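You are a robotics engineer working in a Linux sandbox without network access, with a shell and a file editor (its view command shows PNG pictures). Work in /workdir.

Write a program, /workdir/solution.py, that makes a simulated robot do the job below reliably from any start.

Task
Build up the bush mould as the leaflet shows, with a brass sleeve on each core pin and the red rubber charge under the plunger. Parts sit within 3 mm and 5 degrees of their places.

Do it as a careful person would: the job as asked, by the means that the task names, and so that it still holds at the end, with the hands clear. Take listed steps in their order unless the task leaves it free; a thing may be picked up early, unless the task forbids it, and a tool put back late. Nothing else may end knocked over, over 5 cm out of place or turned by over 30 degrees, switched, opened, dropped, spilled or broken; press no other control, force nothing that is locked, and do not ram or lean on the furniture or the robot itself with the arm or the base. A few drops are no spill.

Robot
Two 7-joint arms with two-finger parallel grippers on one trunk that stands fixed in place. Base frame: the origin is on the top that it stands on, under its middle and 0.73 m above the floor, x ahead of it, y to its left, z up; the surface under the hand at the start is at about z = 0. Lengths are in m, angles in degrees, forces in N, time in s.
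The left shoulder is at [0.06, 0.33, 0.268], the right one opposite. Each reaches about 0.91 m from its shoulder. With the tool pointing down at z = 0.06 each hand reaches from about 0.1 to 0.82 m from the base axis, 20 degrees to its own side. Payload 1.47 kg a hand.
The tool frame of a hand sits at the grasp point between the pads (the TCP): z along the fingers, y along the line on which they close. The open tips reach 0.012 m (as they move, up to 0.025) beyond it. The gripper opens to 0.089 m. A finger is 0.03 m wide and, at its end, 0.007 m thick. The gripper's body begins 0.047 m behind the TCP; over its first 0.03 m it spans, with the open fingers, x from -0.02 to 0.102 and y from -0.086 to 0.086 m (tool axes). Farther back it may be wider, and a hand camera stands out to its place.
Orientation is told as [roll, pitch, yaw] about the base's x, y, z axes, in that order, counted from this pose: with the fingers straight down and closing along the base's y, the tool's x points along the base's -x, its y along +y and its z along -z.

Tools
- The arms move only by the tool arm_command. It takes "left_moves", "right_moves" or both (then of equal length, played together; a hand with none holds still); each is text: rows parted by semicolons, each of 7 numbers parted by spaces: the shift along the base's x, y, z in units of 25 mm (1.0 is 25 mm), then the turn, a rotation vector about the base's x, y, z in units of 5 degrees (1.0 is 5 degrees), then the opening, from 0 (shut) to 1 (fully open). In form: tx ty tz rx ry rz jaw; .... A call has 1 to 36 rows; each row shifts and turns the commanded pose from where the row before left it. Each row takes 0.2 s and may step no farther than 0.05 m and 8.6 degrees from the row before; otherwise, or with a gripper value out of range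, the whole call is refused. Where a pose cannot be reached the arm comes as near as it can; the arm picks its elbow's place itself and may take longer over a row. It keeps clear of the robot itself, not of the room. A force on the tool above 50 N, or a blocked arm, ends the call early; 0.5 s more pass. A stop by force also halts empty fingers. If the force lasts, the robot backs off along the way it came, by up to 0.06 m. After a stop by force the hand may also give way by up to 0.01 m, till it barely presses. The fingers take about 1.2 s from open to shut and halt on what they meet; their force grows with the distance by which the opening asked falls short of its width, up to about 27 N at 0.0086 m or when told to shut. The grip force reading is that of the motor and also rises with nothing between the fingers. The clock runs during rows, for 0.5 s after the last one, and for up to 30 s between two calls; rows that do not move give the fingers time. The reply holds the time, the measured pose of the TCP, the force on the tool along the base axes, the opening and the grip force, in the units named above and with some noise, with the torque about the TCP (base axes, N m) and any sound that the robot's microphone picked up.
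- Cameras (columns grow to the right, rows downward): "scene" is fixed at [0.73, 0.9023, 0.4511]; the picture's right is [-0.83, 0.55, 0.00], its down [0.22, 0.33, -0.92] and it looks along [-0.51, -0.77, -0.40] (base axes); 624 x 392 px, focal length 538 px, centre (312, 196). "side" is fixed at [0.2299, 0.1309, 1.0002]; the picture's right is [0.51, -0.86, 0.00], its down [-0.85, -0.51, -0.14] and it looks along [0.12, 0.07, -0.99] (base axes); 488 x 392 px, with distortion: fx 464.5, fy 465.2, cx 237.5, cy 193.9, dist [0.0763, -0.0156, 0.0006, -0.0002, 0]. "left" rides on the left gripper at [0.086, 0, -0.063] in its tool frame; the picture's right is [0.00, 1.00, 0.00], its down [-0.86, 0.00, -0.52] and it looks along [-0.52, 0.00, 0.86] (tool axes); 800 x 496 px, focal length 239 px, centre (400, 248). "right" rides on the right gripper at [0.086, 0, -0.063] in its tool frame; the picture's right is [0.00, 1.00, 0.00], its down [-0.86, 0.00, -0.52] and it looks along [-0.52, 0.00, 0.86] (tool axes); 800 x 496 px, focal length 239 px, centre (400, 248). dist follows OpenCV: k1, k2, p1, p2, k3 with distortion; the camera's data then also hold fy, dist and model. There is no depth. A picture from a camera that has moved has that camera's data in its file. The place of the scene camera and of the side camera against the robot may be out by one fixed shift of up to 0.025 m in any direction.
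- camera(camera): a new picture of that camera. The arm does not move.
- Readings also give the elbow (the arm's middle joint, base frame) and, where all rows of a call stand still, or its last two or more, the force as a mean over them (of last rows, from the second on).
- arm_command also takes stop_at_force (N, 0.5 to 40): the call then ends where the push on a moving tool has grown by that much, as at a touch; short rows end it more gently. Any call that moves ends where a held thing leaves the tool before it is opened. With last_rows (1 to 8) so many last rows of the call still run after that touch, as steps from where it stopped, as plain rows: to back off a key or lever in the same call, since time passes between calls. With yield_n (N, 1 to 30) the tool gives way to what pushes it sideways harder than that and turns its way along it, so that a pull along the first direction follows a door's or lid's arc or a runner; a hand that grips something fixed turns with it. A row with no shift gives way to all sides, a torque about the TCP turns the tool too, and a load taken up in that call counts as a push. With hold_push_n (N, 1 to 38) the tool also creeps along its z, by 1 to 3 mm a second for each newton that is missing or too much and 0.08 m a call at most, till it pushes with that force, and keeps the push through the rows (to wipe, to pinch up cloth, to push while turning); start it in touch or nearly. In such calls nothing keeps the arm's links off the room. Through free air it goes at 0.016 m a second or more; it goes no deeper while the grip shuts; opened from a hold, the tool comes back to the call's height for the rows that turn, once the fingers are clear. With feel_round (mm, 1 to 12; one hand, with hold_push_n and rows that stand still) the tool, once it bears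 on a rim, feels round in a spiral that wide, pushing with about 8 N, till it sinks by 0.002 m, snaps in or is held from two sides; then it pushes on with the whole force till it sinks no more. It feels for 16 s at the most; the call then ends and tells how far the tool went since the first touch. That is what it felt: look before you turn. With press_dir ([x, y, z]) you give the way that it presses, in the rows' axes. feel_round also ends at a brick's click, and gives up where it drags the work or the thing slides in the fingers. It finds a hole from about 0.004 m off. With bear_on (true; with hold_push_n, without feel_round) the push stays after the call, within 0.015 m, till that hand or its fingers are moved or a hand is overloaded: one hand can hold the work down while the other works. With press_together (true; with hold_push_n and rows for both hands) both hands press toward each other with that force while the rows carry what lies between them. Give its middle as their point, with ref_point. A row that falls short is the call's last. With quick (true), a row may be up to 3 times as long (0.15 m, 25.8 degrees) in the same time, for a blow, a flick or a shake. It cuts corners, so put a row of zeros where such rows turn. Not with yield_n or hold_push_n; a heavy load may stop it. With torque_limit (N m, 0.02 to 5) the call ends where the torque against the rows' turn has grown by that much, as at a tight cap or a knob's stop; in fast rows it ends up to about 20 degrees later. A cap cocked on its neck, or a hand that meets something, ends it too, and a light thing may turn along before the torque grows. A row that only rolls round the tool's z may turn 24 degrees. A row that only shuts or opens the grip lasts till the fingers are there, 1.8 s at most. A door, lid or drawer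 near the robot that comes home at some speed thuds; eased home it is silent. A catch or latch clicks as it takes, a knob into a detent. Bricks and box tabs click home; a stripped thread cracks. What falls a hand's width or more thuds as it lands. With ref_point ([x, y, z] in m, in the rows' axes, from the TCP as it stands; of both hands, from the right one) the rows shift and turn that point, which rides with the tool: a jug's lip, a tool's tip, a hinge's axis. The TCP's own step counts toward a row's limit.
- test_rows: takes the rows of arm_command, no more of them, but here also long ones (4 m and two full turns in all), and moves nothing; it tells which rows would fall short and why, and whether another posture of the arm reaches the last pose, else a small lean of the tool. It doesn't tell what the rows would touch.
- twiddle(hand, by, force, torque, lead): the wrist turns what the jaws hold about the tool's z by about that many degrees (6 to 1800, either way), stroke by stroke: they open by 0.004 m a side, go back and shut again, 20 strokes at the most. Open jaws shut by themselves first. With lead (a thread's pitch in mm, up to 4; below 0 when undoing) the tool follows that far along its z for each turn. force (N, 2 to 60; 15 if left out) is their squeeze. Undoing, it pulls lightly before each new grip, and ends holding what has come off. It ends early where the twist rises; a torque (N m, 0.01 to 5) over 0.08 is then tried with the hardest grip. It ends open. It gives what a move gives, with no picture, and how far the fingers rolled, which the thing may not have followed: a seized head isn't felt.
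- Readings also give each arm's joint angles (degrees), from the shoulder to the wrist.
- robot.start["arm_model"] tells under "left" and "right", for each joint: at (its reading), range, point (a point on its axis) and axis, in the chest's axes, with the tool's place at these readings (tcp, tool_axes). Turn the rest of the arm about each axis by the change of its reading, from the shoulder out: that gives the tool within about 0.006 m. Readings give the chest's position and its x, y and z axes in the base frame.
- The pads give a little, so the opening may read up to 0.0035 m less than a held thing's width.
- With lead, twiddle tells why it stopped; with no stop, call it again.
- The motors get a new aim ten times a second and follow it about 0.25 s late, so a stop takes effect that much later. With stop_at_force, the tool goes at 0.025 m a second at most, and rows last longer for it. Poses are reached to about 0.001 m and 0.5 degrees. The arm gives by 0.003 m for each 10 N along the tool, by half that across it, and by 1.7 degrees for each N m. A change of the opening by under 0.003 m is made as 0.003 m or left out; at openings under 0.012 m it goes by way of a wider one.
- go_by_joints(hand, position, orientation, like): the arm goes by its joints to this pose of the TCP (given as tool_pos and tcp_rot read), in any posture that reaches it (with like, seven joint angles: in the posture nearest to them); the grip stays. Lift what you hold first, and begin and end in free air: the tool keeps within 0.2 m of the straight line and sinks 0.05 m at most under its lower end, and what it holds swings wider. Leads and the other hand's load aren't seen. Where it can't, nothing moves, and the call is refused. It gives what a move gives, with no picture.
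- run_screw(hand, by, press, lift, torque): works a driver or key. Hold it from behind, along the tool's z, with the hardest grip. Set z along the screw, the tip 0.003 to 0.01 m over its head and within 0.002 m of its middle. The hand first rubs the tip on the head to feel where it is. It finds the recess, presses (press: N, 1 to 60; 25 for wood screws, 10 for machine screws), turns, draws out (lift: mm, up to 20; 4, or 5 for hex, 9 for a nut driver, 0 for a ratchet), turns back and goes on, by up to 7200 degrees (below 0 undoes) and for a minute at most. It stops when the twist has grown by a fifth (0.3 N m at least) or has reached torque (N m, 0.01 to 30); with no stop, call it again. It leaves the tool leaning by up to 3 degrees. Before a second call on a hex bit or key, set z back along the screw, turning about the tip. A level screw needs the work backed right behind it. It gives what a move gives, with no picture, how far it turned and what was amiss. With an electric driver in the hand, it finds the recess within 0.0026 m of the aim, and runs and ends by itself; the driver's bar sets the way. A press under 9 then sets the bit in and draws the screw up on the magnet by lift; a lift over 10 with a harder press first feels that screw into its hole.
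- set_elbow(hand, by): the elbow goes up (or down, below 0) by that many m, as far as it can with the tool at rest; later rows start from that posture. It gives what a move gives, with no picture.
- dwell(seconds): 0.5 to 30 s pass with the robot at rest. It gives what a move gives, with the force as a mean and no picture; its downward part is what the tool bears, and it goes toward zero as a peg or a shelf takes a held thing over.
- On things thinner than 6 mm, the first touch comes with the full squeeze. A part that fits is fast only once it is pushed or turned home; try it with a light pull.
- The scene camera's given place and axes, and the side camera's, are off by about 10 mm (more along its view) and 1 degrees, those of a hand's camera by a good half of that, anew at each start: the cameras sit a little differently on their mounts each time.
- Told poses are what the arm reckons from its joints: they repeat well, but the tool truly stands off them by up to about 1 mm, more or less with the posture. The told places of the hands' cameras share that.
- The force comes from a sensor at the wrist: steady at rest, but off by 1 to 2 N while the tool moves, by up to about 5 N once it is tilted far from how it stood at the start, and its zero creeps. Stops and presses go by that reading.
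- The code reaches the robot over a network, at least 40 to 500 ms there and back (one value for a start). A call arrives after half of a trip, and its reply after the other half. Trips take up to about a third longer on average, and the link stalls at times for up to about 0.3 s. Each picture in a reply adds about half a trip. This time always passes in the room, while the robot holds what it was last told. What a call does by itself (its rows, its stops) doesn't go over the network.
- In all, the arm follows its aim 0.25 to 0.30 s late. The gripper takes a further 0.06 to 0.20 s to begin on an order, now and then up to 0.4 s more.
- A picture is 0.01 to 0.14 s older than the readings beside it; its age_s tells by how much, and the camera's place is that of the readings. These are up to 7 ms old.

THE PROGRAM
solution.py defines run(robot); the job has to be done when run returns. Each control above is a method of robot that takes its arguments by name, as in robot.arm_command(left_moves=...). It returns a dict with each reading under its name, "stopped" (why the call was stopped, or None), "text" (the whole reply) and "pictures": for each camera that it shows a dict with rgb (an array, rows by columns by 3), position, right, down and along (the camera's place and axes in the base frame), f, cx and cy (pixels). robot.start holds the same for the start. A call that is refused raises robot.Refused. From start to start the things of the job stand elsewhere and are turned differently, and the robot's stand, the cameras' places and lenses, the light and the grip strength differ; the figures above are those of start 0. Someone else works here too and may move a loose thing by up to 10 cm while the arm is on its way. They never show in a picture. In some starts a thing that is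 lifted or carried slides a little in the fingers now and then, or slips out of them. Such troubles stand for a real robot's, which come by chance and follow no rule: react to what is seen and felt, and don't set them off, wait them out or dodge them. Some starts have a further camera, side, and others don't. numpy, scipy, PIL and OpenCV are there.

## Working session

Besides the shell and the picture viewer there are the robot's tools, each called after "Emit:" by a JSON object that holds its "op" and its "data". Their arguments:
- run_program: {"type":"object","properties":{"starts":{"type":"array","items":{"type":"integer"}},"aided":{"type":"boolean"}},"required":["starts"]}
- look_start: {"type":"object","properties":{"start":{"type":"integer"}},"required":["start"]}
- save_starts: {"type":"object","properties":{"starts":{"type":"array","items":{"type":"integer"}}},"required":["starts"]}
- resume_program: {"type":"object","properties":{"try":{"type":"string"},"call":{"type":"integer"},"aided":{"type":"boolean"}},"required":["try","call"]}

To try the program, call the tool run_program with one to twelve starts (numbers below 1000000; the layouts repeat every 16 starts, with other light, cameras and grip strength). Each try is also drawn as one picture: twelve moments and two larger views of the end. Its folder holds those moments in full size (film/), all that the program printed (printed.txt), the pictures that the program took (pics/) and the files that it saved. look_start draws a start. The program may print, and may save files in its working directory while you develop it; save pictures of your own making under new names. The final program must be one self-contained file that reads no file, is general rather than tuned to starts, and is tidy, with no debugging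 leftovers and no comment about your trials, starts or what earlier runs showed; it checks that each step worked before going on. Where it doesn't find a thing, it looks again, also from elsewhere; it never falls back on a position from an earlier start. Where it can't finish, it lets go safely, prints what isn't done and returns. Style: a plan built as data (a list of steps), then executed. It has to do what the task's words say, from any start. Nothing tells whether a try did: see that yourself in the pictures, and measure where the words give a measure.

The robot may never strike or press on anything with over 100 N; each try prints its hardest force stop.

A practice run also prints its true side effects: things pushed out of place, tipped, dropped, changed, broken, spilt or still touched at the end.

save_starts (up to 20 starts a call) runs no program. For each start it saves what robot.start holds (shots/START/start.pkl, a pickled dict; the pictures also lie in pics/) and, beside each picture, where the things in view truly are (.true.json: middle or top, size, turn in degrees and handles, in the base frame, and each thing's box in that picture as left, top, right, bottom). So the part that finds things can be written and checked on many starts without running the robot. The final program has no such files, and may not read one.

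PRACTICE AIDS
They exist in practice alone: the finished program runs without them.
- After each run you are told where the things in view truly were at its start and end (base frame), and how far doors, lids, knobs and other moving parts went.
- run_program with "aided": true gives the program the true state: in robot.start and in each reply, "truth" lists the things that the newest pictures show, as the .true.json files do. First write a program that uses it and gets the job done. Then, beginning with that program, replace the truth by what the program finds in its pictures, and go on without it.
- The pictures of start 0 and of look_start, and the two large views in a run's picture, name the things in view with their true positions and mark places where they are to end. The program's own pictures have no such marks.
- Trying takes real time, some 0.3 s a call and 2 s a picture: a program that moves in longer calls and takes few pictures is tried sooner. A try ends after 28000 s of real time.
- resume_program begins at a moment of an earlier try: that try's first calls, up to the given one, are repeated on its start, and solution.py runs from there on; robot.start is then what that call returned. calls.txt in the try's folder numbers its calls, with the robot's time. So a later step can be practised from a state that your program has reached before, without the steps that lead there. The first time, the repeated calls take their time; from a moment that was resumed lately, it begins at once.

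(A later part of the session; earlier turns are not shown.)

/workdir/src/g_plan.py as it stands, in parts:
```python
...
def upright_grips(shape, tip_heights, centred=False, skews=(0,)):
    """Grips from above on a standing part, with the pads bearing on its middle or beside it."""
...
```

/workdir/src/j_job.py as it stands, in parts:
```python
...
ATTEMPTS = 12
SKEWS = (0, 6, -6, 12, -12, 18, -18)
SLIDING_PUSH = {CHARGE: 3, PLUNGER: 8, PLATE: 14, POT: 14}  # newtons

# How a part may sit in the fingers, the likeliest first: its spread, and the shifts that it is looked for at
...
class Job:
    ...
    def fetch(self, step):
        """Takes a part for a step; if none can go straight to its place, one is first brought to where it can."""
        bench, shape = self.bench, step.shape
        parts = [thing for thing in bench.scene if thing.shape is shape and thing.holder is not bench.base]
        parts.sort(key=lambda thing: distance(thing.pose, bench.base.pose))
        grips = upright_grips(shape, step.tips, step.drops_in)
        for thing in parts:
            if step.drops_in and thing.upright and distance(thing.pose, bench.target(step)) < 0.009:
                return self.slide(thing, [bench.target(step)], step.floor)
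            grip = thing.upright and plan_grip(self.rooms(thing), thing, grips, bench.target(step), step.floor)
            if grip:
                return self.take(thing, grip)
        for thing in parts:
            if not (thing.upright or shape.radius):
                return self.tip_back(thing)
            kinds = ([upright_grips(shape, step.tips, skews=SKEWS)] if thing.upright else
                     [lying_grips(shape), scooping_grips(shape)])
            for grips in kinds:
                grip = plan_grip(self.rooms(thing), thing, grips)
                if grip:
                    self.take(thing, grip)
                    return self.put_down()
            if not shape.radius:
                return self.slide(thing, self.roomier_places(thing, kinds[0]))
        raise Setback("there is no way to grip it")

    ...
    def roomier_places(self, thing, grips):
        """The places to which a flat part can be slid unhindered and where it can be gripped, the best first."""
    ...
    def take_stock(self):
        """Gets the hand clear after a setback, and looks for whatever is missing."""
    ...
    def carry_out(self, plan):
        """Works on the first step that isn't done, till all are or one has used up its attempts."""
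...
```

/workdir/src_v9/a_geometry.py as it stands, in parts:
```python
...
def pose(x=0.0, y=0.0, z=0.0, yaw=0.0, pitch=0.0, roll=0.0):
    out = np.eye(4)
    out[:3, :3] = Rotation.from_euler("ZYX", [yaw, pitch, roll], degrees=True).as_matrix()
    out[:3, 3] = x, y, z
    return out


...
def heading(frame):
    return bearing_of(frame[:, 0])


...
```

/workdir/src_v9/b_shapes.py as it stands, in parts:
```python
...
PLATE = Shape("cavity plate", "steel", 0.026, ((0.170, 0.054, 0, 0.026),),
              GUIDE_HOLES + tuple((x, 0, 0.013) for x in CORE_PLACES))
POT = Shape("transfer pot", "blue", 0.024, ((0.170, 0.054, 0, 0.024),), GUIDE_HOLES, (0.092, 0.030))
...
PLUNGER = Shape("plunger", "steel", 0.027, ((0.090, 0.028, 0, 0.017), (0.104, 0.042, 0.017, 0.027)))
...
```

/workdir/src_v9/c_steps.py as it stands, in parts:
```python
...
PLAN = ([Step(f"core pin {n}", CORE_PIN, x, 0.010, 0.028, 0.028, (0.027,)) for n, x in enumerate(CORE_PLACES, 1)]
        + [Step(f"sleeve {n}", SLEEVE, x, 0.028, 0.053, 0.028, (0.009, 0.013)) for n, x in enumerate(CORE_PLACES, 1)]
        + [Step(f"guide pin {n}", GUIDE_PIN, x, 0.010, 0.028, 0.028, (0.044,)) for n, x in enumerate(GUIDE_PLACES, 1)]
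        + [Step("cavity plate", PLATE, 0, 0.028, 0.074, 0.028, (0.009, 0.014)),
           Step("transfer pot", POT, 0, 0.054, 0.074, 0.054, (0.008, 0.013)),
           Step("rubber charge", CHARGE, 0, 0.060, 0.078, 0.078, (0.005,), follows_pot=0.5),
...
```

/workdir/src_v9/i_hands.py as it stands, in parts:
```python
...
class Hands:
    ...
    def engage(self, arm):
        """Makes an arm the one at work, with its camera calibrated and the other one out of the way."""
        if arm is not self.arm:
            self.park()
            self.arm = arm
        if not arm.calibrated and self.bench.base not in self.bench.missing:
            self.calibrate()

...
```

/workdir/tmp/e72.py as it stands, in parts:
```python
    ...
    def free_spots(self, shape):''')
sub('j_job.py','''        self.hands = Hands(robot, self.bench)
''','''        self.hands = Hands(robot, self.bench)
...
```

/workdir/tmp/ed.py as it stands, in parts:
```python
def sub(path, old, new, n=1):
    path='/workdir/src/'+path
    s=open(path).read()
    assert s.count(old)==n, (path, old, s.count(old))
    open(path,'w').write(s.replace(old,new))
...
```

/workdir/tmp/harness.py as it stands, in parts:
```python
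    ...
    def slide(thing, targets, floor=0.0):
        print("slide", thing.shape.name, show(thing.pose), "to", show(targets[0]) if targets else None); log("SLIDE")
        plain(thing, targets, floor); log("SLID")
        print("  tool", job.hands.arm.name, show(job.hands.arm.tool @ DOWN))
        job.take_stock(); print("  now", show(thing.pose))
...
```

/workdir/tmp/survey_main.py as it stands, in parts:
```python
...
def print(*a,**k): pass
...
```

```bash
cd /workdir && for r in 013_start13 019_start49 019_start62 025_start61 025_start62; do echo == $r; awk '/^grip.* -?(6|12|18)$/{print; f=1} f&&/at pick/{g=1;f=0;c=0} g&&/^    [0-9]/{c++; if(c<=2)print substr($0,1,130); if(c==2)g=0}' runs/$r/log.txt; done
```

```text
== 013_start13
grip left 2.04 (0.0 0.0 22.0 | 0.0 0.0 0.0) 0.042 0.056 12
    1417.9 l (806.2 193.6 37.1 | 84.6 0.0 -11.9) F[0.7, -1.1, -0.4] T[0.18, 0.01, 0.0] w43.2 g28 j[-1, 48, -84] 
    1420.9 l (805.7 193.9 137.9 | 84.6 0.0 -11.9) F[0.1, -0.6, -3.1] T[0.11, 0.06, -0.01] w43.2 g27 j[0, 42, -84] 
grip left 0.86 (0.0 0.0 23.8 | 0.0 7.0 0.0) 0.042 0.056 -6
    1519.6 l (781.0 167.9 39.8 | -118.2 6.7 5.9) F[-0.3, -1.2, 0.2] T[0.22, 0.03, 0.03] w42.7 g27 j[3, 49, 79] 
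    1522.7 l (781.0 167.5 139.2 | -118.2 6.7 5.8) F[-0.1, -1.1, -2.6] T[0.19, 0.04, 0.01] w42.7 g27 j[3, 41, 78] 
== 019_start49
grip left 3.81 (6.6 0.0 17.8 | 0.0 -21.0 0.0) 0.022 0.036 12
    484.5 l (205.4 340.6 33.5 | -99.6 -20.7 -11.7) F[0.3, -0.1, 0.6] T[0.03, 0.03, -0.01] w22.1 g28 j[-17, 177, 53] 
    487.3 l (204.9 340.6 133.5 | -99.6 -20.7 -11.6) F[0.0, -0.2, 0.1] T[0.03, 0.0, 0.0] w22.1 g28 j[-14, 169, 61] 
== 019_start62
grip left 4.23 (6.6 0.0 17.8 | 0.0 -21.0 0.0) 0.022 0.036 -12
grip left 4.42 (-6.6 0.0 17.8 | 0.0 21.0 0.0) 0.022 0.036 12
grip left 5.23 (6.6 0.0 17.8 | 0.0 -21.0 0.0) 0.022 0.036 -12
grip left 5.42 (-6.6 0.0 17.8 | 0.0 21.0 0.0) 0.022 0.036 12
grip left 6.23 (6.6 0.0 17.8 | 0.0 -21.0 0.0) 0.022 0.036 -12
grip left 6.40 (6.6 0.0 17.8 | 0.0 -21.0 0.0) 0.022 0.036 18
grip left 6.42 (-6.6 0.0 17.8 | 0.0 21.0 0.0) 0.022 0.036 12
grip left 6.53 (-6.6 0.0 17.8 | 0.0 21.0 0.0) 0.022 0.036 -18
grip left 7.23 (6.6 0.0 17.8 | 0.0 -21.0 0.0) 0.022 0.036 -12
grip left 7.40 (6.6 0.0 17.8 | 0.0 -21.0 0.0) 0.022 0.036 18
grip left 7.42 (-6.6 0.0 17.8 | 0.0 21.0 0.0) 0.022 0.036 12
grip left 7.53 (-6.6 0.0 17.8 | 0.0 21.0 0.0) 0.022 0.036 -18
== 025_start61
grip left 2.06 (0.0 0.0 22.0 | 0.0 0.0 0.0) 0.042 0.056 12
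    709.0 l (805.1 193.4 36.9 | 85.1 0.1 -12.2) F[-0.1, -0.4, 0.3] T[0.08, 0.04, -0.01] w43.1 g21 j[6, 50, -81] 
    712.1 l (805.1 193.4 137.9 | 85.1 0.1 -12.2) F[0.1, -0.7, -2.1] T[0.1, 0.04, -0.01] w43.1 g21 j[6, 43, -82] 
== 025_start62
grip left 5.08 (6.7 0.0 19.1 | 0.0 -28.0 0.0) 0.022 0.036 -12
    478.5 l (166.2 252.0 34.0 | 66.6 -28.1 12.6) F[0.1, -0.2, 0.0] T[0.03, -0.01, -0.01] w22.2 g23 j[16, 175, -43] 
    481.3 l (165.9 252.2 134.2 | 66.7 -28.0 12.5) F[-0.1, -0.1, -0.4] T[0.02, -0.02, -0.02] w22.2 g23 j[13, 169, -51] 
```

```bash
cd /workdir && python - <<'EOF'
import sys; sys.path.insert(0,'tmp')
from ed import sub
sub('j_job.py','''SKEWS = (0, 6, -6, 12, -12, 18, -18)
''','''SKEWS = (0, 6, -6, 12, -12, 18, -18)
HEAVY = (PLATE, POT)  # these don't tip to meet fingers that lean sideways
''')
sub('j_job.py','''            kinds = ([upright_grips(shape, step.tips, skews=SKEWS)] if thing.upright else
''','''            kinds = ([upright_grips(shape, step.tips, skews=(0,) if shape in HEAVY else SKEWS)] if thing.upright else
''')
EOF
cat > tmp/hook_2015.py <<'EOF'
def HOOK(job):
    of = lambda shape: next(t for t in job.bench.things if t.shape is shape)
    of(PLATE).pose = pose(.773, -.038, 0, 180)
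    job.hands.engage(job.hands.left)
    job.slide(of(PLATE), job.roomier_places(of(PLATE), upright_grips(PLATE, PLAN[8].tips)))
    for shape, at in ((PLUNGER, (.885, .2)), (POT, (.79, -.115))):
        try:
            job.slide(of(shape), [pose(*at, 0, heading(of(shape).pose))])
        except Setback as setback:
            print("hook:", setback); job.take_stock()
    print("--- plan"); job.carry_out(PLAN)
EOF
python tmp/harness.py 15 8 tmp/hook_2015.py; awk 'length>120' src/[a-y]*.py | grep -v '#DEV'; sed -n 1,40p runs/038_start2001/calls.txt | tr '\n' ';'
```

```text
2071 solution.py
1 2.4 s arm_command;2 5.2 s arm_command;3 9.0 s go_by_joints;4 13.1 s go_by_joints;5 14.8 s arm_command;6 15.3 s camera;7 18.8 s arm_command;8 19.2 s camera;9 22.4 s arm_command;10 22.9 s camera;11 24.7 s set_elbow;12 28.4 s arm_command;13 28.9 s camera;14 32.7 s arm_command;15 33.1 s camera;16 37.5 s arm_command;17 38.0 s camera;18 41.6 s arm_command;19 42.2 s camera;20 49.1 s arm_command;21 49.5 s camera;22 53.2 s arm_command;23 53.7 s camera;24 87.7 s arm_command;25 88.2 s camera;26 92.7 s arm_command;27 93.2 s camera;28 96.3 s arm_command;29 96.8 s camera;30 101.2 s arm_command;31 101.7 s camera;32 105.4 s arm_command;33 105.8 s camera;34 108.6 s arm_command;35 114.1 s arm_command;36 114.5 s camera;37 117.9 s arm_command;38 118.3 s camera;39 122.0 s arm_command;40 122.5 s camera;
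```

Emit:
{"op": "resume_program", "data": {"try": "039_start2015", "call": 218}}

```text
start 2015: the program ran to its end; ended at 7059 s after 1873 calls; force stops 0; side effects: pendant leaflet was pushed out of place; picture: runs/042_start2015/film.png
truly, at the start (base frame, m): mould base middle [0.541, 0.151, 0.014], turned 21.0 degrees; core pin middle [0.529, 0.013, 0.026], turned 91.0 degrees; core pin middle [0.487, 0.012, 0.026], turned 91.0 degrees; core pin middle [0.445, 0.011, 0.026], turned 91.0 degrees; guide pin middle [0.516, -0.033, 0.036], turned 91.0 degrees; guide pin middle [0.46, -0.035, 0.036], turned 91.0 degrees; brass sleeve middle [0.594, -0.06, 0.013], turned 82.0 degrees; brass sleeve middle [0.312, 0.016, 0.013], turned -114.0 degrees; brass sleeve middle [0.402, -0.113, 0.013], turned 113.0 degrees; cavity plate middle [0.721, -0.008, 0.013], turned 180.0 degrees; transfer pot middle [0.735, -0.102, 0.012], turned -1.0 degrees; rubber charge middle [0.347, 0.194, 0.006], turned 43.0 degrees; mould plunger middle [0.733, 0.075, 0.014], turned 157.0 degrees; pin block middle [0.487, -0.011, 0.009], turned -179.0 degrees; mould leaflet middle [0.645, -0.255, 0.133], turned 178.0 degrees
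truly, at the end (base frame, m): mould base middle [0.541, 0.151, 0.014], turned 21.0 degrees; guide pin middle [0.478, 0.126, 0.042], turned 81.0 degrees; guide pin middle [0.606, 0.176, 0.042], turned 126.0 degrees; brass sleeve middle [0.51, 0.138, 0.041], turned 134.0 degrees; brass sleeve middle [0.542, 0.151, 0.041], turned -47.0 degrees; brass sleeve middle [0.574, 0.163, 0.041], turned 166.0 degrees; cavity plate middle [0.542, 0.151, 0.041], turned -159.0 degrees; transfer pot middle [0.542, 0.152, 0.066], turned 21.0 degrees; rubber charge middle [0.542, 0.152, 0.066], turned 21.0 degrees; mould plunger middle [0.744, 0.013, 0.014], turned 137.0 degrees
slide cavity plate (773.0 -38.0 0.0 | 180.0 0.0 0.0) to (729.7 -13.0 0.0 | 180.0 0.0 0.0)
  tool left (689.8 -16.5 52.2 | 179.8 15.1 1.2)
  now (730.6 -13.2 0.0 | -1.1 0.0 0.0)
slide plunger (733.0 75.0 0.0 | 157.0 0.0 0.0) to (885.0 200.0 0.0 | 157.0 0.0 0.0)
  tool left (880.4 199.1 53.6 | -172.7 42.6 0.3)
  now (883.3 200.8 -0.0 | 164.2 0.0 0.0)
slide transfer pot (735.0 -102.0 0.0 | -1.0 0.0 0.0) to (790.0 -115.0 0.0 | -1.0 0.0 0.0)
  tool right (846.2 -112.2 52.5 | 179.1 28.8 -0.4)
  now (788.7 -114.2 0.0 | 178.0 0.0 0.0)
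--- plan
slide transfer pot (788.7 -114.2 0.0 | 178.0 0.0 0.0) to (702.1 -64.2 0.0 | 178.0 0.0 0.0)
  tool right (654.9 -62.3 48.5 | 177.9 1.3 -0.3)
  now (704.0 -63.9 -0.0 | 178.1 0.0 0.0)
plunger: the part has slipped out of the fingers
plunger: the plunger can't be found
plunger: the plunger can't be found
plunger: the plunger can't be found
plunger: the plunger can't be found
plunger: the plunger can't be found
plunger: the plunger can't be found
plunger: the plunger can't be found
plunger: the plunger can't be found
plunger: the plunger can't be found
plunger: the plunger can't be found
plunger: the plunger can't be found
left: ['plunger']
```

```bash
cd /workdir; L=runs/042_start2015/log.txt; n=$(grep -n "SETBACK the part has slipped" $L | head -1 | cut -d: -f1); sed -n "$((n-16)),$((n+3))p" $L | cut -c1-230; echo ...; tail -n +$n $L | grep -E "^(seek|close|SETBACK|STOPPED|SOUND)" | cut -c1-200 | head -22; echo; grep -c STOPPED $L; grep -B1 STOPPED $L | cut -c1-200 | tail -n 8
```

```text
   doubt plunger 0.64 (882.4 200.5 0.0 | 163.6 0.0 0.0)
   search plunger [882, 201, 14]u 0.64*0.57 [921, 223, 13]u 0.30*0.49 [954, 83, 14]u 0.16*0.50
    1110.8 l (867.0 205.8 68.6 | 163.5 27.8 -0.2) F[-0.8, -0.9, 0.7] T[0.14, -0.05, 0.06] w56.1 g0 j[13, 46, -6] 
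    1112.4 l (867.0 205.1 68.8 | 163.9 27.9 0.6) F[-0.7, -0.8, 0.9] T[0.13, -0.03, 0.05] w56.1 g0 j[14, 46, -6] 
    1115.2 l (867.0 204.6 41.3 | 163.6 28.2 0.1) F[-0.7, -0.7, 0.8] T[0.11, -0.03, 0.04] w56.1 g0 j[13, 46, -6] 
at pick (-0.4 0.4 0.8 | 0.0 0.2 -0.1)
    view 62
   doubt plunger 0.64 (882.3 200.1 0.0 | 164.3 0.0 0.0)
   search plunger [883, 201, 14]u 0.64*0.49 [921, 223, 14]u 0.31*0.49 [958, 201, 14]u 0.15*0.47
    1118.5 l (867.1 204.6 41.4 | 163.6 28.2 0.1) F[-0.2, -0.9, 0.9] T[0.11, -0.11, 0.04] w42.0 g27 j[13, 46, -6] 
    1121.3 l (866.7 204.1 139.5 | 163.5 28.1 -0.3) F[-0.7, -0.8, -2.0] T[0.13, -0.02, 0.04] w42.0 g27 j[13, 46, -6] 
    view 63
hold (0.64, '(-0.0 -0.3 -0.1 | 0.3 0.0 0.0)') (0.89, '(-0.0 -0.2 -0.9 | 0.3 0.9 -0.0)') (0.9, '(-0.6 -0.1 -1.7 | 0.1 -1.0 -0.1)')
    1124.4 l (680.0 94.8 143.4 | -173.9 28.3 -0.2) F[-0.9, -0.9, 0.7] T[0.12, -0.04, 0.04] w11.1 g2 j[-6, 102, 50] stopped in row 9 (left hand): the held thing left the tool; the commanded pose is now the measured one
SOUND ['heard: thud']
STOPPED stopped in row 9 (left hand): the held thing left the tool; the commanded pose is now the measured one
SETBACK the part has slipped out of the fingers
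    1126.2 l (680.0 94.9 143.3 | -173.9 28.3 -0.3) F[-0.9, -0.8, 0.7] T[0.12, -0.06, 0.03] w19.9 g0 j[-6, 102, 50] 
    1129.0 l (656.2 47.6 180.2 | 159.8 -0.1 -0.1) F[-0.8, -0.7, 0.7] T[0.09, -0.12, 0.0] w19.9 g0 j[11, 65, 9] 
    view 64
...
SETBACK the part has slipped out of the fingers
seek plunger [746, 5, 13]u 0.40*0.55 [541, 150, 84]uS 0.34*0.60 [744, 24, 14]u 0.38*0.51
close plunger [543, 150, 84]uS 0.42*0.60 [747, 19, 14]u 0.37*0.61 [758, 8, 14]u 0.18*0.54
close plunger [542, 152, 84]uS 0.40*0.60 [744, 24, 13]u 0.36*0.59 [744, 2, 14]u 0.39*0.54
seek plunger [735, 17, 14]u 0.52*0.48 [755, 15, 14]u 0.41*0.51 [454, -200, 14]u 0.36*0.46
close plunger [743, 23, 14]u 0.37*0.60 [542, 151, 84]uS 0.37*0.60 [745, 16, 18]l 0.40*0.33
close plunger [543, 151, 84]uS 0.43*0.60 [749, 19, 14]u 0.36*0.58 [736, 5, 18]l 0.31*0.29
close plunger [451, -210, 14]u 0.30*0.40 [484, -201, 13]u 0.22*0.39 [481, -177, 18]l 0.29*0.24
seek plunger [465, -182, 14]u 0.42*0.53 [469, -203, 14]u 0.43*0.50 [691, -195, 14]u 0.40*0.45
close plunger [544, 151, 84]uS 0.34*0.60 [496, -188, 14]u 0.32*0.45 [451, -209, 14]u 0.31*0.46
close plunger [451, -210, 13]u 0.34*0.44 [499, -180, 14]u 0.32*0.44 [498, -183, 18]l 0.24*0.28
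close plunger [665, -203, 13]u 0.31*0.45 [668, -220, 14]u 0.28*0.48 [716, -183, 18]l 0.20*0.30
seek plunger [544, 152, 88]u 0.42*0.60 [600, -724, 18]l 0.42*0.48 [768, -196, 18]l 0.38*0.43
close plunger [540, 152, 81]u 0.16*0.60 [541, 151, 96]l 0.24*0.37 [557, 157, 96]l 0.19*0.33
close plunger [586, -731, 18]l 0.47*0.43 [575, -732, 18]l 0.46*0.43 [609, -730, 14]u 0.24*0.52
close plunger [764, -189, 18]l 0.47*0.52 [764, -216, 14]u 0.47*0.47 [742, -211, 14]u 0.37*0.48
SETBACK the plunger can't be found
seek plunger [749, 8, 14]u 0.42*0.56 [543, 150, 84]uS 0.34*0.60 [737, 12, 14]u 0.38*0.48
close plunger [740, 18, 13]u 0.40*0.57 [543, 154, 84]uS 0.28*0.60 [746, 15, 18]l 0.40*0.30
close plunger [744, 22, 13]u 0.41*0.56 [542, 154, 84]uS 0.30*0.60 [745, 15, 18]l 0.43*0.31
close plunger [503, -1, 32]u 0.23*0.53 [544, 149, 84]uS 0.20*0.60 [475, 4, 32]u 0.20*0.53
seek plunger [734, 15, 14]u 0.54*0.48 [755, 14, 14]u 0.42*0.52 [773, -192, 18]l 0.40*0.44

1
SOUND ['heard: thud']
STOPPED stopped in row 9 (left hand): the held thing left the tool; the commanded pose is now the measured one
```

View /workdir/runs/042_start2015/film.png

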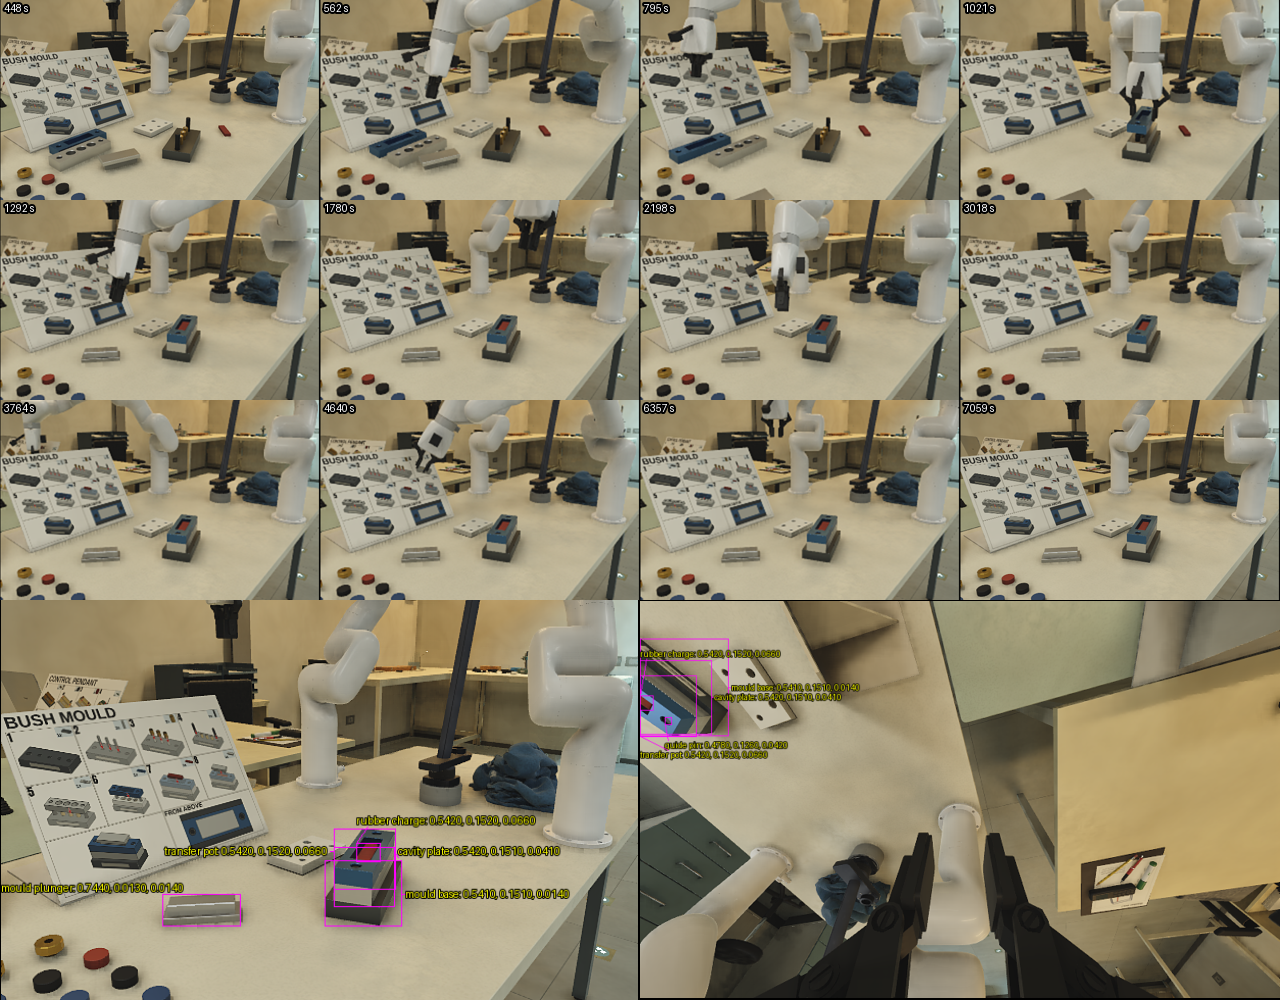

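```bash
cd /workdir; ls; wc -l src/*.py; diff <(cat src_v9/*.py) <(cat src/*.py) | head -300
```

```text
__pycache__
build.sh
pics
runs
shots
solution.py
src
src_v3
src_v4
src_v5
src_v6
src_v7
src_v8
src_v9
start0
tmp
    96 src/a_geometry.py
   218 src/b_shapes.py
    40 src/c_steps.py
   225 src/d_arm.py
   203 src/e_sight.py
   201 src/f_search.py
   273 src/g_plan.py
   165 src/h_bench.py
   202 src/i_hands.py
   370 src/j_job.py
    78 src/z_dev.py
  2071 total
1239a1240,1256
> def plan_slide(rooms, thing, target, floor=0.0):
>     """An arm and its tool's path that slide a flat part to a target, with the shut finger tips on its top."""
>     shape, lies = thing.shape, pose(*thing.pose[:3, 3], heading(thing.pose))
>     way, sunk = inverse(lies) @ target, max(floor + 0.003 - thing.top, 0)
>     stops = [lies @ pose(*share * way[:2, 3], 0, share * wrap(heading(way), 180))
>              for share in np.linspace(0, 1, 5 + 4 * int(distance(lies, target) / 0.016))]
>     leads = (0,) if sunk else (0.32, 0.43) if shape.holes else (0, 0.32, 0.43)  # in lengths from its middle
>     for lead, lean, (room, _), yaw in itertools.product(leads, (0, 14, -14, 28, -28, 42, -42), rooms,
>                                                         range(0, 360, 180 if sunk else 30)):
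>         tips = pose(np.copysign(lead * shape.length, way[0, 3]), 0, shape.height, yaw, lean) @ DOWN
>         path = [stop @ tips @ pose(0.015 * np.sign(lean), 0, -tip_reach(0)) for stop in stops]
>         if (room.gap([shifted(tool, z=sunk) for tool in path[::4]], 0) > 0.002
>                 and room.route(raised(path[0], TRAVEL_HEIGHT), 0)):
>             return room.arm, path
>     return None
> 
> 
1329a1347,1351
>     def is_on_bench(self, place):
>         """Whether a place lies well within what was seen of the bench."""
>         seen = np.vstack([self.spots[self.spots[:, 2] > 0.04], self.base.middle])[:, :2].astype(np.float32)
>         return cv2.pointPolygonTest(cv2.convexHull(seen), place[:2, 3].tolist(), False) > 0
> 
1607a1630,1631
> HEAVY = (PLATE, POT)  # these don't tip to meet fingers that lean sideways
> SLIDING_PUSH = {CHARGE: 3, PLUNGER: 8, PLATE: 14, POT: 14}  # newtons
1632,1633c1656,1658
<         """The room that each arm has around a thing, with the cost of using that arm."""
<         return [(self.hands.room(arm, thing), 0.0 if arm is self.hands.arm else 1.2) for arm in self.hands.arms]
---
>         """The room that each arm has around a thing, with the cost of using that arm; the one at work first."""
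>         arms = sorted(self.hands.arms, key=lambda arm: arm is not self.hands.arm)
>         return [(self.hands.room(arm, thing), cost) for arm, cost in zip(arms, (0.0, 1.2))]
1643c1668
<                 return self.slide(thing, bench.target(step))
---
>                 return self.slide(thing, [bench.target(step)], step.floor)
1650c1675
<             kinds = ([upright_grips(shape, step.tips, skews=SKEWS)] if thing.upright else
---
>             kinds = ([upright_grips(shape, step.tips, skews=(0,) if shape in HEAVY else SKEWS)] if thing.upright else
1656a1682,1683
>             if not shape.radius:
>                 return self.slide(thing, self.roomier_places(thing, kinds[0]))
1755c1782
<         for room, _ in sorted(self.rooms(thing), key=lambda entry: entry[1]):
---
>         for room, _ in self.rooms(thing):
1767,1778c1794,1815
<     def slide(self, thing, target):
<         """Slides a part that lies loose beside its place into it, with the shut finger tips on its top."""
<         hands, arm = self.hands, self.hands.arm
<         arm.jaw, room = 0.0, hands.room(arm, thing)
<         lies = pose(*thing.pose[:3, 3], heading(thing.pose))
<         tools = (raised(lies @ pose(yaw=yaw, pitch=lean) @ DOWN, thing.top + 0.012)
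<                  for lean in (0, 14, -14, 28, -28) for yaw in (0, 180))
<         free = (tool for tool in tools if room.gap([tool], 0) > 0 and hands.route(raised(tool, TRAVEL_HEIGHT)))
<         tool = next(free, None)
<         if tool is None:
<             raise Setback("there is no room to slide it")
<         hands.go(raised(tool, TRAVEL_HEIGHT))
---
>     def roomier_places(self, thing, grips):
>         """The places to which a flat part can be slid unhindered and where it can be gripped, the best first."""
>         shape, rooms, places = thing.shape, self.rooms(thing), []
>         room = rooms[0][0]
>         needed = np.clip(room.load_gap(shape, thing.pose) - MM, 0, 0.005)
>         for far, way in itertools.product((0.05, 0.1), circle(0, 0, 0, 1, 12)):
>             *stops, place = (shifted(thing.pose, *by * way) for by in np.linspace(0.01, far, 7))
>             if self.bench.is_on_bench(place) and all(room.load_gap(shape, stop) > needed for stop in stops + [place]):
>                 grip = plan_grip(rooms, Thing(shape, place), grips)
>                 if grip:
>                     places.append((grip.cost + 15 * far + 20 * distance(place, self.bench.base.pose), place))
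>         return [place for _, place in sorted(places, key=lambda entry: entry[0])]
> 
>     def slide(self, thing, targets, floor=0.0):
>         """Slides a flat part to the first of some targets that a hand can take it to, pressing on its top."""
>         hands, rooms = self.hands, self.rooms(thing)
>         arm, path = next(filter(None, (plan_slide(rooms, thing, target, floor) for target in targets)), (None, None))
>         if path is None:
>             raise Setback("there is no room to grip it or to slide it")
>         hands.engage(arm)
>         arm.jaw = 0.0
>         hands.go(raised(path[0], TRAVEL_HEIGHT))
1780,1785c1817,1820
<         hands.creep(tool)
<         if arm.straight(shifted(tool, z=-0.016), 0.001, stop_at_force=2):
<             way, grip = inverse(lies) @ target, inverse(lies) @ arm.tool
<             path = [lies @ pose(*share * way[:2, 3], 0, share * wrap(heading(way), 180)) @ grip
<                     for share in (0, 0, 0, 0.25, 0.5, 0.75, 1)]
<             arm.follow(path, hold_push_n=3, press_dir=[0, 0, -1])
---
>         hands.creep(shifted(path[0], z=0.012))
>         if arm.straight(shifted(path[0], z=-0.009), 0.001, stop_at_force=2):
>             path = [shifted(tool, z=arm.tool[2, 3] - tool[2, 3]) for tool in path[:1] * 2 + path]
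>             arm.follow(path, hold_push_n=SLIDING_PUSH[thing.shape], press_dir=[0, 0, -1])
```

```bash
cd /workdir; cat src/j_job.py
```

```text
# ---------------------------------------------------------------------------------------------------
# Carrying out the plan
# ---------------------------------------------------------------------------------------------------

ATTEMPTS = 12
SKEWS = (0, 6, -6, 12, -12, 18, -18)
HEAVY = (PLATE, POT)  # these don't tip to meet fingers that lean sideways
SLIDING_PUSH = {CHARGE: 3, PLUNGER: 8, PLATE: 14, POT: 14}  # newtons

# How a part may sit in the fingers, the likeliest first: its spread, and the shifts that it is looked for at
HOLDS = ((spread(0.4, 1, 0.4, 0.5, 0.5, 0.7), STAY),
         (spread(0.5, 1, 4, 0.7, 2, 0.7), [pose(z=z) for z in (0, 0.004, -0.004, -0.008, -0.012)]),
         (spread(3, 1, 3, 0.7, 4, 0.7), [pose(x) for x in (0, 0.005, -0.005)] + [pose(pitch=10), pose(pitch=-10)]))


class Job:
    def __init__(self, robot):
        self.bench = Bench()
        self.hands = Hands(robot, self.bench)
        self.tries_with_hold = 0

    def expect(self, thing, views, within):
        """Makes sure that a thing is still about where it was."""
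        moved = self.bench.observe(thing, views)
        if moved is None:
            self.bench.lose(thing)
        if moved is None or moved > within:
            raise Setback(f"the {(thing.holder or thing).shape.name} isn't where it was")

    # ---- taking a part ----

    def rooms(self, thing):
        """The room that each arm has around a thing, with the cost of using that arm; the one at work first."""
        arms = sorted(self.hands.arms, key=lambda arm: arm is not self.hands.arm)
        return [(self.hands.room(arm, thing), cost) for arm, cost in zip(arms, (0.0, 1.2))]

    def fetch(self, step):
        """Takes a part for a step; if none can go straight to its place, one is first brought to where it can."""
        bench, shape = self.bench, step.shape
        parts = [thing for thing in bench.scene if thing.shape is shape and thing.holder is not bench.base]
        parts.sort(key=lambda thing: distance(thing.pose, bench.base.pose))
        grips = upright_grips(shape, step.tips, step.drops_in)
        for thing in parts:
            if step.drops_in and thing.upright and distance(thing.pose, bench.target(step)) < 0.009:
                return self.slide(thing, [bench.target(step)], step.floor)
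            grip = thing.upright and plan_grip(self.rooms(thing), thing, grips, bench.target(step), step.floor)
            if grip:
                return self.take(thing, grip)
        for thing in parts:
            if not (thing.upright or shape.radius):
                return self.tip_back(thing)
            kinds = ([upright_grips(shape, step.tips, skews=(0,) if shape in HEAVY else SKEWS)] if thing.upright else
                     [lying_grips(shape), scooping_grips(shape)])
            for grips in kinds:
                grip = plan_grip(self.rooms(thing), thing, grips)
                if grip:
                    self.take(thing, grip)
                    return self.put_down()
            if not shape.radius:
                return self.slide(thing, self.roomier_places(thing, kinds[0]))
        raise Setback("there is no way to grip it")

    def take(self, thing, grip):
        """Comes down over a part, looking at it twice, grips it and lifts it."""
        hands, arm = self.hands, grip.arm
        log("grip", arm.name, grip.cost, show(grip.pads @ DOWN), round(grip.span, 3), round(grip.opening, 3), grip.skew)  #DEV
        hands.engage(arm)
        arm.jaw, slack = grip.opening / FULL_OPENING, 0.0 if thing.upright else 0.005
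        pick = grip.pick_tool(thing)
        arm.tried.append(pick)
        height = max(TRAVEL_HEIGHT, thing.top + 0.03) - lowest_tip(pick, 0.02)
        hands.go(hands.room(arm, thing).way_up(pick, grip.opening, height)[0][-1])
        self.expect(thing, [arm.look()], 0.008 + slack)
        hands.creep(raised(grip.pick_tool(thing), thing.top + 0.012))
        self.expect(thing, [arm.look()], 0.005 + slack)
        pick = grip.pick_tool(thing)
        if hands.room(arm, thing).gap([pick], grip.opening) <= 0:
            raise Setback("there is no room for the hand")
        hands.align(shifted(pick, z=arm.tool[2, 3] - pick[2, 3]))
        hands.creep(pick, 0.003)
        log("at pick", show(inverse(pick) @ arm.tool))  #DEV
        if thing.upright:
            view = arm.look()
            self.expect(thing, [view], 0.003)
            if thing.holder:
                best_fit([view], [thing], self.bench.scene, thing.pose, spread(1, 1, 0.1, 0.1, 0.1, 0.01), STAY, 3.0)
        arm.set_opening(0)
        thing.holder, arm.held = None, thing
        arm.hold = arm.firm_hold = grip.hold(thing, arm.tool)
        if not arm.grips or arm.opening > grip.span + 0.0025 + slack:
            arm.release()
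            self.bench.lose(thing)
            raise Setback("the grip missed")
        hands.rise()
        self.check_hold(arm.look())

    def check_hold(self, view):
        """Measures how the part sits in the fingers, and whether it has slid."""
        arm = self.hands.arm
        if not arm.grips:
            raise Setback("the part isn't in the fingers")
        thing, points = arm.held, Thing(arm.held.shape, pose()).skin()
        pivot = pose(*(view.tool @ pad_frame(thing.shape))[:3, 3], bearing_of(view.tool[:, 1]) - 90)
        fits = []
        for doubt, starts in HOLDS:
            thing.pose = view.tool @ arm.firm_hold
            fits.append((best_fit([view], [thing], (), pivot, doubt, starts, 4.0), thing.pose))
        log("hold", *[(round(s, 2), show(inverse(pivot) @ f @ inverse(view.tool @ arm.firm_hold) @ pivot)) for s, f in fits])  #DEV
        best = max(range(len(fits)), key=lambda rank: fits[rank][0] - 0.2 * rank)
        (before, seen), (after, _) = (view.project(apply(fits[rank][1], points)) for rank in (0, best))
        arm.hold = inverse(view.tool) @ fits[0][1]
        if np.linalg.norm(after - before, axis=1)[seen].mean() > 3:
            log("SLID", best, np.linalg.norm(after - before, axis=1)[seen].mean())  #DEV
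            arm.hold = arm.firm_hold = inverse(view.tool) @ fits[best][1]
        view.load = arm.load
        log_hold(view)  #DEV

    # ---- setting a part to rights ----

    def find_rest(self):
        """A tool pose that stands the held part on a free spot or, failing that, lays it there as it hangs."""
        arm, room = self.hands.arm, self.hands.room(self.hands.arm)
        shape = arm.held.shape
        spots = [spot for spot in self.bench.free_spots(shape) if 0.25 < np.hypot(*(spot - arm.shoulder)[:2]) < 0.65]
        for posture, lowest in ((pose(), -0.003), (settled(shape, arm.load.pose), -np.inf)):
            tool = posture @ inverse(arm.hold)
            tips = lowest_tip(tool, shape.width)
            for spot in spots[::3] if tips > lowest else ():
                tools = [pose(*spot[:2], max(0, 0.001 - tips), yaw) @ tool for yaw in range(0, 360, 20)]
                index = best_pose(room, tools, shape.width, arm.opening + 0.009, TRAVEL_HEIGHT, 1.5)[1]
                if index is not None and self.hands.route(shifted(tools[index], z=TRAVEL_HEIGHT)):
                    return tools[index]
        raise Setback("there is nowhere to put it down")

    def put_down(self):
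        hands, arm = self.hands, self.hands.arm
        hands.rise()
        hands.go(shifted(self.find_rest(), z=TRAVEL_HEIGHT))
        self.check_hold(arm.look())
        rest, thing = self.find_rest(), arm.held
        hands.go(shifted(rest, z=TRAVEL_HEIGHT))
        hands.creep(shifted(rest, z=0.008))
        touched = arm.straight(shifted(rest, z=-0.006), 0.001, stop_at_force=3)
        if not (touched and arm.grips):
            raise Setback("it didn't come to rest")
        log("put down", show(arm.load.pose))  #DEV
        thing.pose = pose(*arm.load.middle[:2], 0, heading(arm.load.pose))
        if not arm.load.upright:
            self.bench.lose(thing)
        arm.release()
        hands.rise()

    def tip_back(self, thing):
        """Pushes a flat part that lies on its side over onto its underside."""
        way = unit(-thing.pose[:3, 2] * (1, 1, 0))
        start = pose(*(thing.middle - way * (thing.shape.height / 2 + 0.02))[:2], 0, bearing_of(way))
        tools = [raised(start @ pose(yaw=yaw, pitch=lean) @ DOWN, thing.top - 0.008)
                 for yaw in (90, -90) for lean in (0, 20, -20)]
        for room, _ in self.rooms(thing):
            free = [tool for tool in tools if room.gap([shifted(tool, *by * way) for by in (0, 0.02, 0.04)], 0) > 0.002]
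            if free:
                self.hands.engage(room.arm)
                room.arm.jaw = 0.0
                self.hands.go(raised(free[0], TRAVEL_HEIGHT))
                self.bench.lose(thing)
                self.hands.creep(free[0])
                self.hands.creep(shifted(free[0], *0.04 * way), 0.003)
                return
        raise Setback("it lies on its side, with no room to tip it back")

    def roomier_places(self, thing, grips):
        """The places to which a flat part can be slid unhindered and where it can be gripped, the best first."""
        shape, rooms, places = thing.shape, self.rooms(thing), []
        room = rooms[0][0]
        needed = np.clip(room.load_gap(shape, thing.pose) - MM, 0, 0.005)
        for far, way in itertools.product((0.05, 0.1), circle(0, 0, 0, 1, 12)):
            *stops, place = (shifted(thing.pose, *by * way) for by in np.linspace(0.01, far, 7))
            if self.bench.is_on_bench(place) and all(room.load_gap(shape, stop) > needed for stop in stops + [place]):
                grip = plan_grip(rooms, Thing(shape, place), grips)
                if grip:
                    places.append((grip.cost + 15 * far + 20 * distance(place, self.bench.base.pose), place))
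        return [place for _, place in sorted(places, key=lambda entry: entry[0])]

    def slide(self, thing, targets, floor=0.0):
        """Slides a flat part to the first of some targets that a hand can take it to, pressing on its top."""
        hands, rooms = self.hands, self.rooms(thing)
        arm, path = next(filter(None, (plan_slide(rooms, thing, target, floor) for target in targets)), (None, None))
        if path is None:
            raise Setback("there is no room to grip it or to slide it")
        hands.engage(arm)
        arm.jaw = 0.0
        hands.go(raised(path[0], TRAVEL_HEIGHT))
        self.bench.lose(thing)
        hands.creep(shifted(path[0], z=0.012))
        if arm.straight(shifted(path[0], z=-0.009), 0.001, stop_at_force=2):
            path = [shifted(tool, z=arm.tool[2, 3] - tool[2, 3]) for tool in path[:1] * 2 + path]
            arm.follow(path, hold_push_n=SLIDING_PUSH[thing.shape], press_dir=[0, 0, -1])

    # ---- setting it in ----

    def check_charge(self, views):
        """Makes sure, before it is covered, that the charge still lies where it was put."""
        bench = self.bench
        for thing in [thing for thing in bench.group(bench.base) if thing.shape is CHARGE]:
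            seen = bench.in_socket(thing, thing.pose, bench.base, views)
            if seen.support > PLAIN and np.hypot(*(seen.pose - thing.pose)[:2, 3]) > 0.0025:
                thing.holder, thing.pose = None, seen.pose
                raise Setback("the rubber charge has shifted")

    def enters(self):
        """Whether the held part passes the rim under it; a brush stops one light push, a catch stops both."""
        arm = self.hands.arm
        inside = shifted(arm.tool, z=-0.007)
        return not all(arm.straight(inside, 0.0005, stop_at_force=3) for _ in range(2))

    def bring(self, step):
        """Carries the held part to its place's mouth, looking at the mould on the way; gives the seated tool pose."""
        hands, base = self.hands, self.bench.base
        arm, shape = hands.arm, step.shape
        turn = best_place(hands.room(arm), shape, inverse(arm.hold), self.bench.target(step), step.floor)[1]
        if turn is None:
            raise Setback("it can't be set in as it is held")

        def tool_at(height, shift=(0, 0)):
            return self.bench.target(step) @ pose(*shift, height - step.seat) @ turn @ inverse(arm.hold)

        arm.tried.append(tool_at(max(step.seat, step.floor - step.tips[0])))
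        high, views = max(TRAVEL_HEIGHT, step.mouth + 0.025), []
        for side in (0.09, -0.09) if step.hides_mould else (0,):
            stops = (shifted(tool_at(high) @ pose(y=side), z=rise) for rise in (0, 0.05, 0.1))
            stop = next(filter(hands.route, stops), None)
            if stop is not None:
                hands.go(stop)
                views.append(arm.look())
                self.check_hold(views[-1])
        if not views:
            raise Setback("the mould can't be looked at")
        self.expect(base, views, 0.008)
        self.check_charge(views)
        if step.hides_mould:
            hands.go(tool_at(high))
        for shift in step.probes or [(0, 0)]:
            hands.creep(tool_at(step.mouth + 0.012, shift))
            view = arm.look()
            self.check_hold(view)
            if not step.hides_mould:
                self.expect(base, [view], 0.004)
            hands.creep(tool_at(step.mouth + 0.003, shift), 0.003)
            hands.align(tool_at(step.mouth + 0.003, shift))
            log("at mouth", shift, show(inverse(tool_at(step.mouth + 0.003, shift)) @ arm.tool))  #DEV
            if not step.probes or self.enters():
                return tool_at(step.seat, shift)
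            hands.follow([shifted(arm.tool, z=0.005)])
        raise Setback("it doesn't go in")

    def push_home(self, step, seated):
        """Lowers the held part till it is seated, or as far as the fingers can go with it."""
        arm = self.hands.arm
        lowest = seated[2, 3] + max(-0.008, step.floor + 0.002 - lowest_tip(seated, arm.opening))

        def short_by():
            return min(arm.load.pose[2, 3] - step.seat, arm.tool[2, 3] - lowest)

        for force in (8, 12) if step.follows_pot else (8, 8, None, 12, 16):
            if force:
                arm.straight(shifted(arm.tool, z=lowest - arm.tool[2, 3]), 0.0015, stop_at_force=force)
            else:
                arm.follow([arm.tool], hold_push_n=8, feel_round=3, press_dir=[0, 0, -1])
            log("underside at", force, (arm.tool @ arm.hold)[2, 3].round(4))  #DEV
            if short_by() > TOLERANCE / 2 or not arm.grips:
                self.check_hold(arm.look())
            if short_by() < TOLERANCE / 2:
                return
        if short_by() > TOLERANCE:
            raise Setback("it doesn't go in")

    def set_in(self, step):
        """Sets the held part in its place, lets it go and checks it there."""
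        hands, bench = self.hands, self.bench
        arm, thing = hands.arm, hands.arm.held
        self.push_home(step, self.bring(step))
        if not step.hides_mould:
            self.expect(bench.base, [arm.look()], 0.003)
        log("before release", show(inverse(bench.target(step)) @ arm.load.pose))  #DEV
        arm.release()
        thing.pose = bench.target(step)
        bench.lose(thing)
        hands.creep(raised(arm.tool, max(thing.top, step.floor) + 0.025))
        views = [arm.look()]
        if step.follows_pot:
            views += hands.views_of(thing.middle, FROM_THREE_SIDES)
        self.check_place(step, thing, views)

    def check_place(self, step, thing, views):
        """Counts a part as set in if it plainly sits true; if not, it stays missing and is looked at from all round."""
        bench = self.bench
        bench.accept(thing, Sighting(bench.target(step), 0.0))
        bench.observe(bench.base, views)
        sighting = bench.in_socket(thing, bench.target(step), bench.base, views)
        if sighting.holder and sighting.support > PLAIN:
            bench.accept(thing, sighting)
        else:
            bench.lose(thing)

    # ---- the whole job ----

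    def take_stock(self):
        """Gets the hand clear after a setback, and looks for whatever is missing."""
        hands, arm = self.hands, self.hands.arm
        if arm.held and not arm.grips:
            arm.held.pose = pose(*arm.load.middle[:2], 0, heading(arm.tool))
            self.bench.lose(arm.held)
            arm.release()
        hands.rise()
        while self.bench.missing:
            hands.seek(self.bench.missing[0])

    def attempt(self, step):
        """One try at a step. A held part that isn't this step's, or that twice wouldn't go in, is first put down."""
        hands = self.hands
        self.take_stock()
        if self.bench.is_done(step):
            return
        if hands.arm.held and (hands.arm.held.shape is not step.shape or self.tries_with_hold >= 2):
            self.put_down()
        if not hands.arm.held:
            self.tries_with_hold = 0
            self.fetch(step)
        if hands.arm.held:
            self.tries_with_hold += 1
            self.set_in(step)

    def carry_out(self, plan):
        """Works on the first step that isn't done, till all are or one has used up its attempts."""
        attempts = dict.fromkeys(plan, 0)
        while (steps := self.bench.undone(plan)) and attempts[steps[0]] < ATTEMPTS:
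            step = steps[0]
            if not attempts[step]:
                for arm in self.hands.arms:
                    arm.tried.clear()
            attempts[step] += 1
            try:
                self.attempt(step)
                if self.bench.is_done(step): log("==== done:", step.title)  #DEV
            except Setback as setback:
                print(f"{step.title}: {setback}")
                log("SETBACK", setback)  #DEV

    def withdraw(self):
        """Lets go of whatever is still held, and takes the hands clear."""
        hands = self.hands
        for action in (self.put_down, hands.park) if hands.arm.held and hands.arm.grips else (hands.park,):
            try:
                action()
            except Setback as setback:
                print(f"withdrawing: {setback}")


def run(robot):
    job = Job(robot)
    start_log(job)  #DEV
    try:
        job.hands.unfold()
        job.hands.survey()
        job.carry_out(PLAN)
    except Setback as setback:
        print(setback)
    job.withdraw()
    left = ", ".join(step.title for step in job.bench.undone(PLAN))
    print(f"Not done: {left}" if left else "The mould is built.")
```

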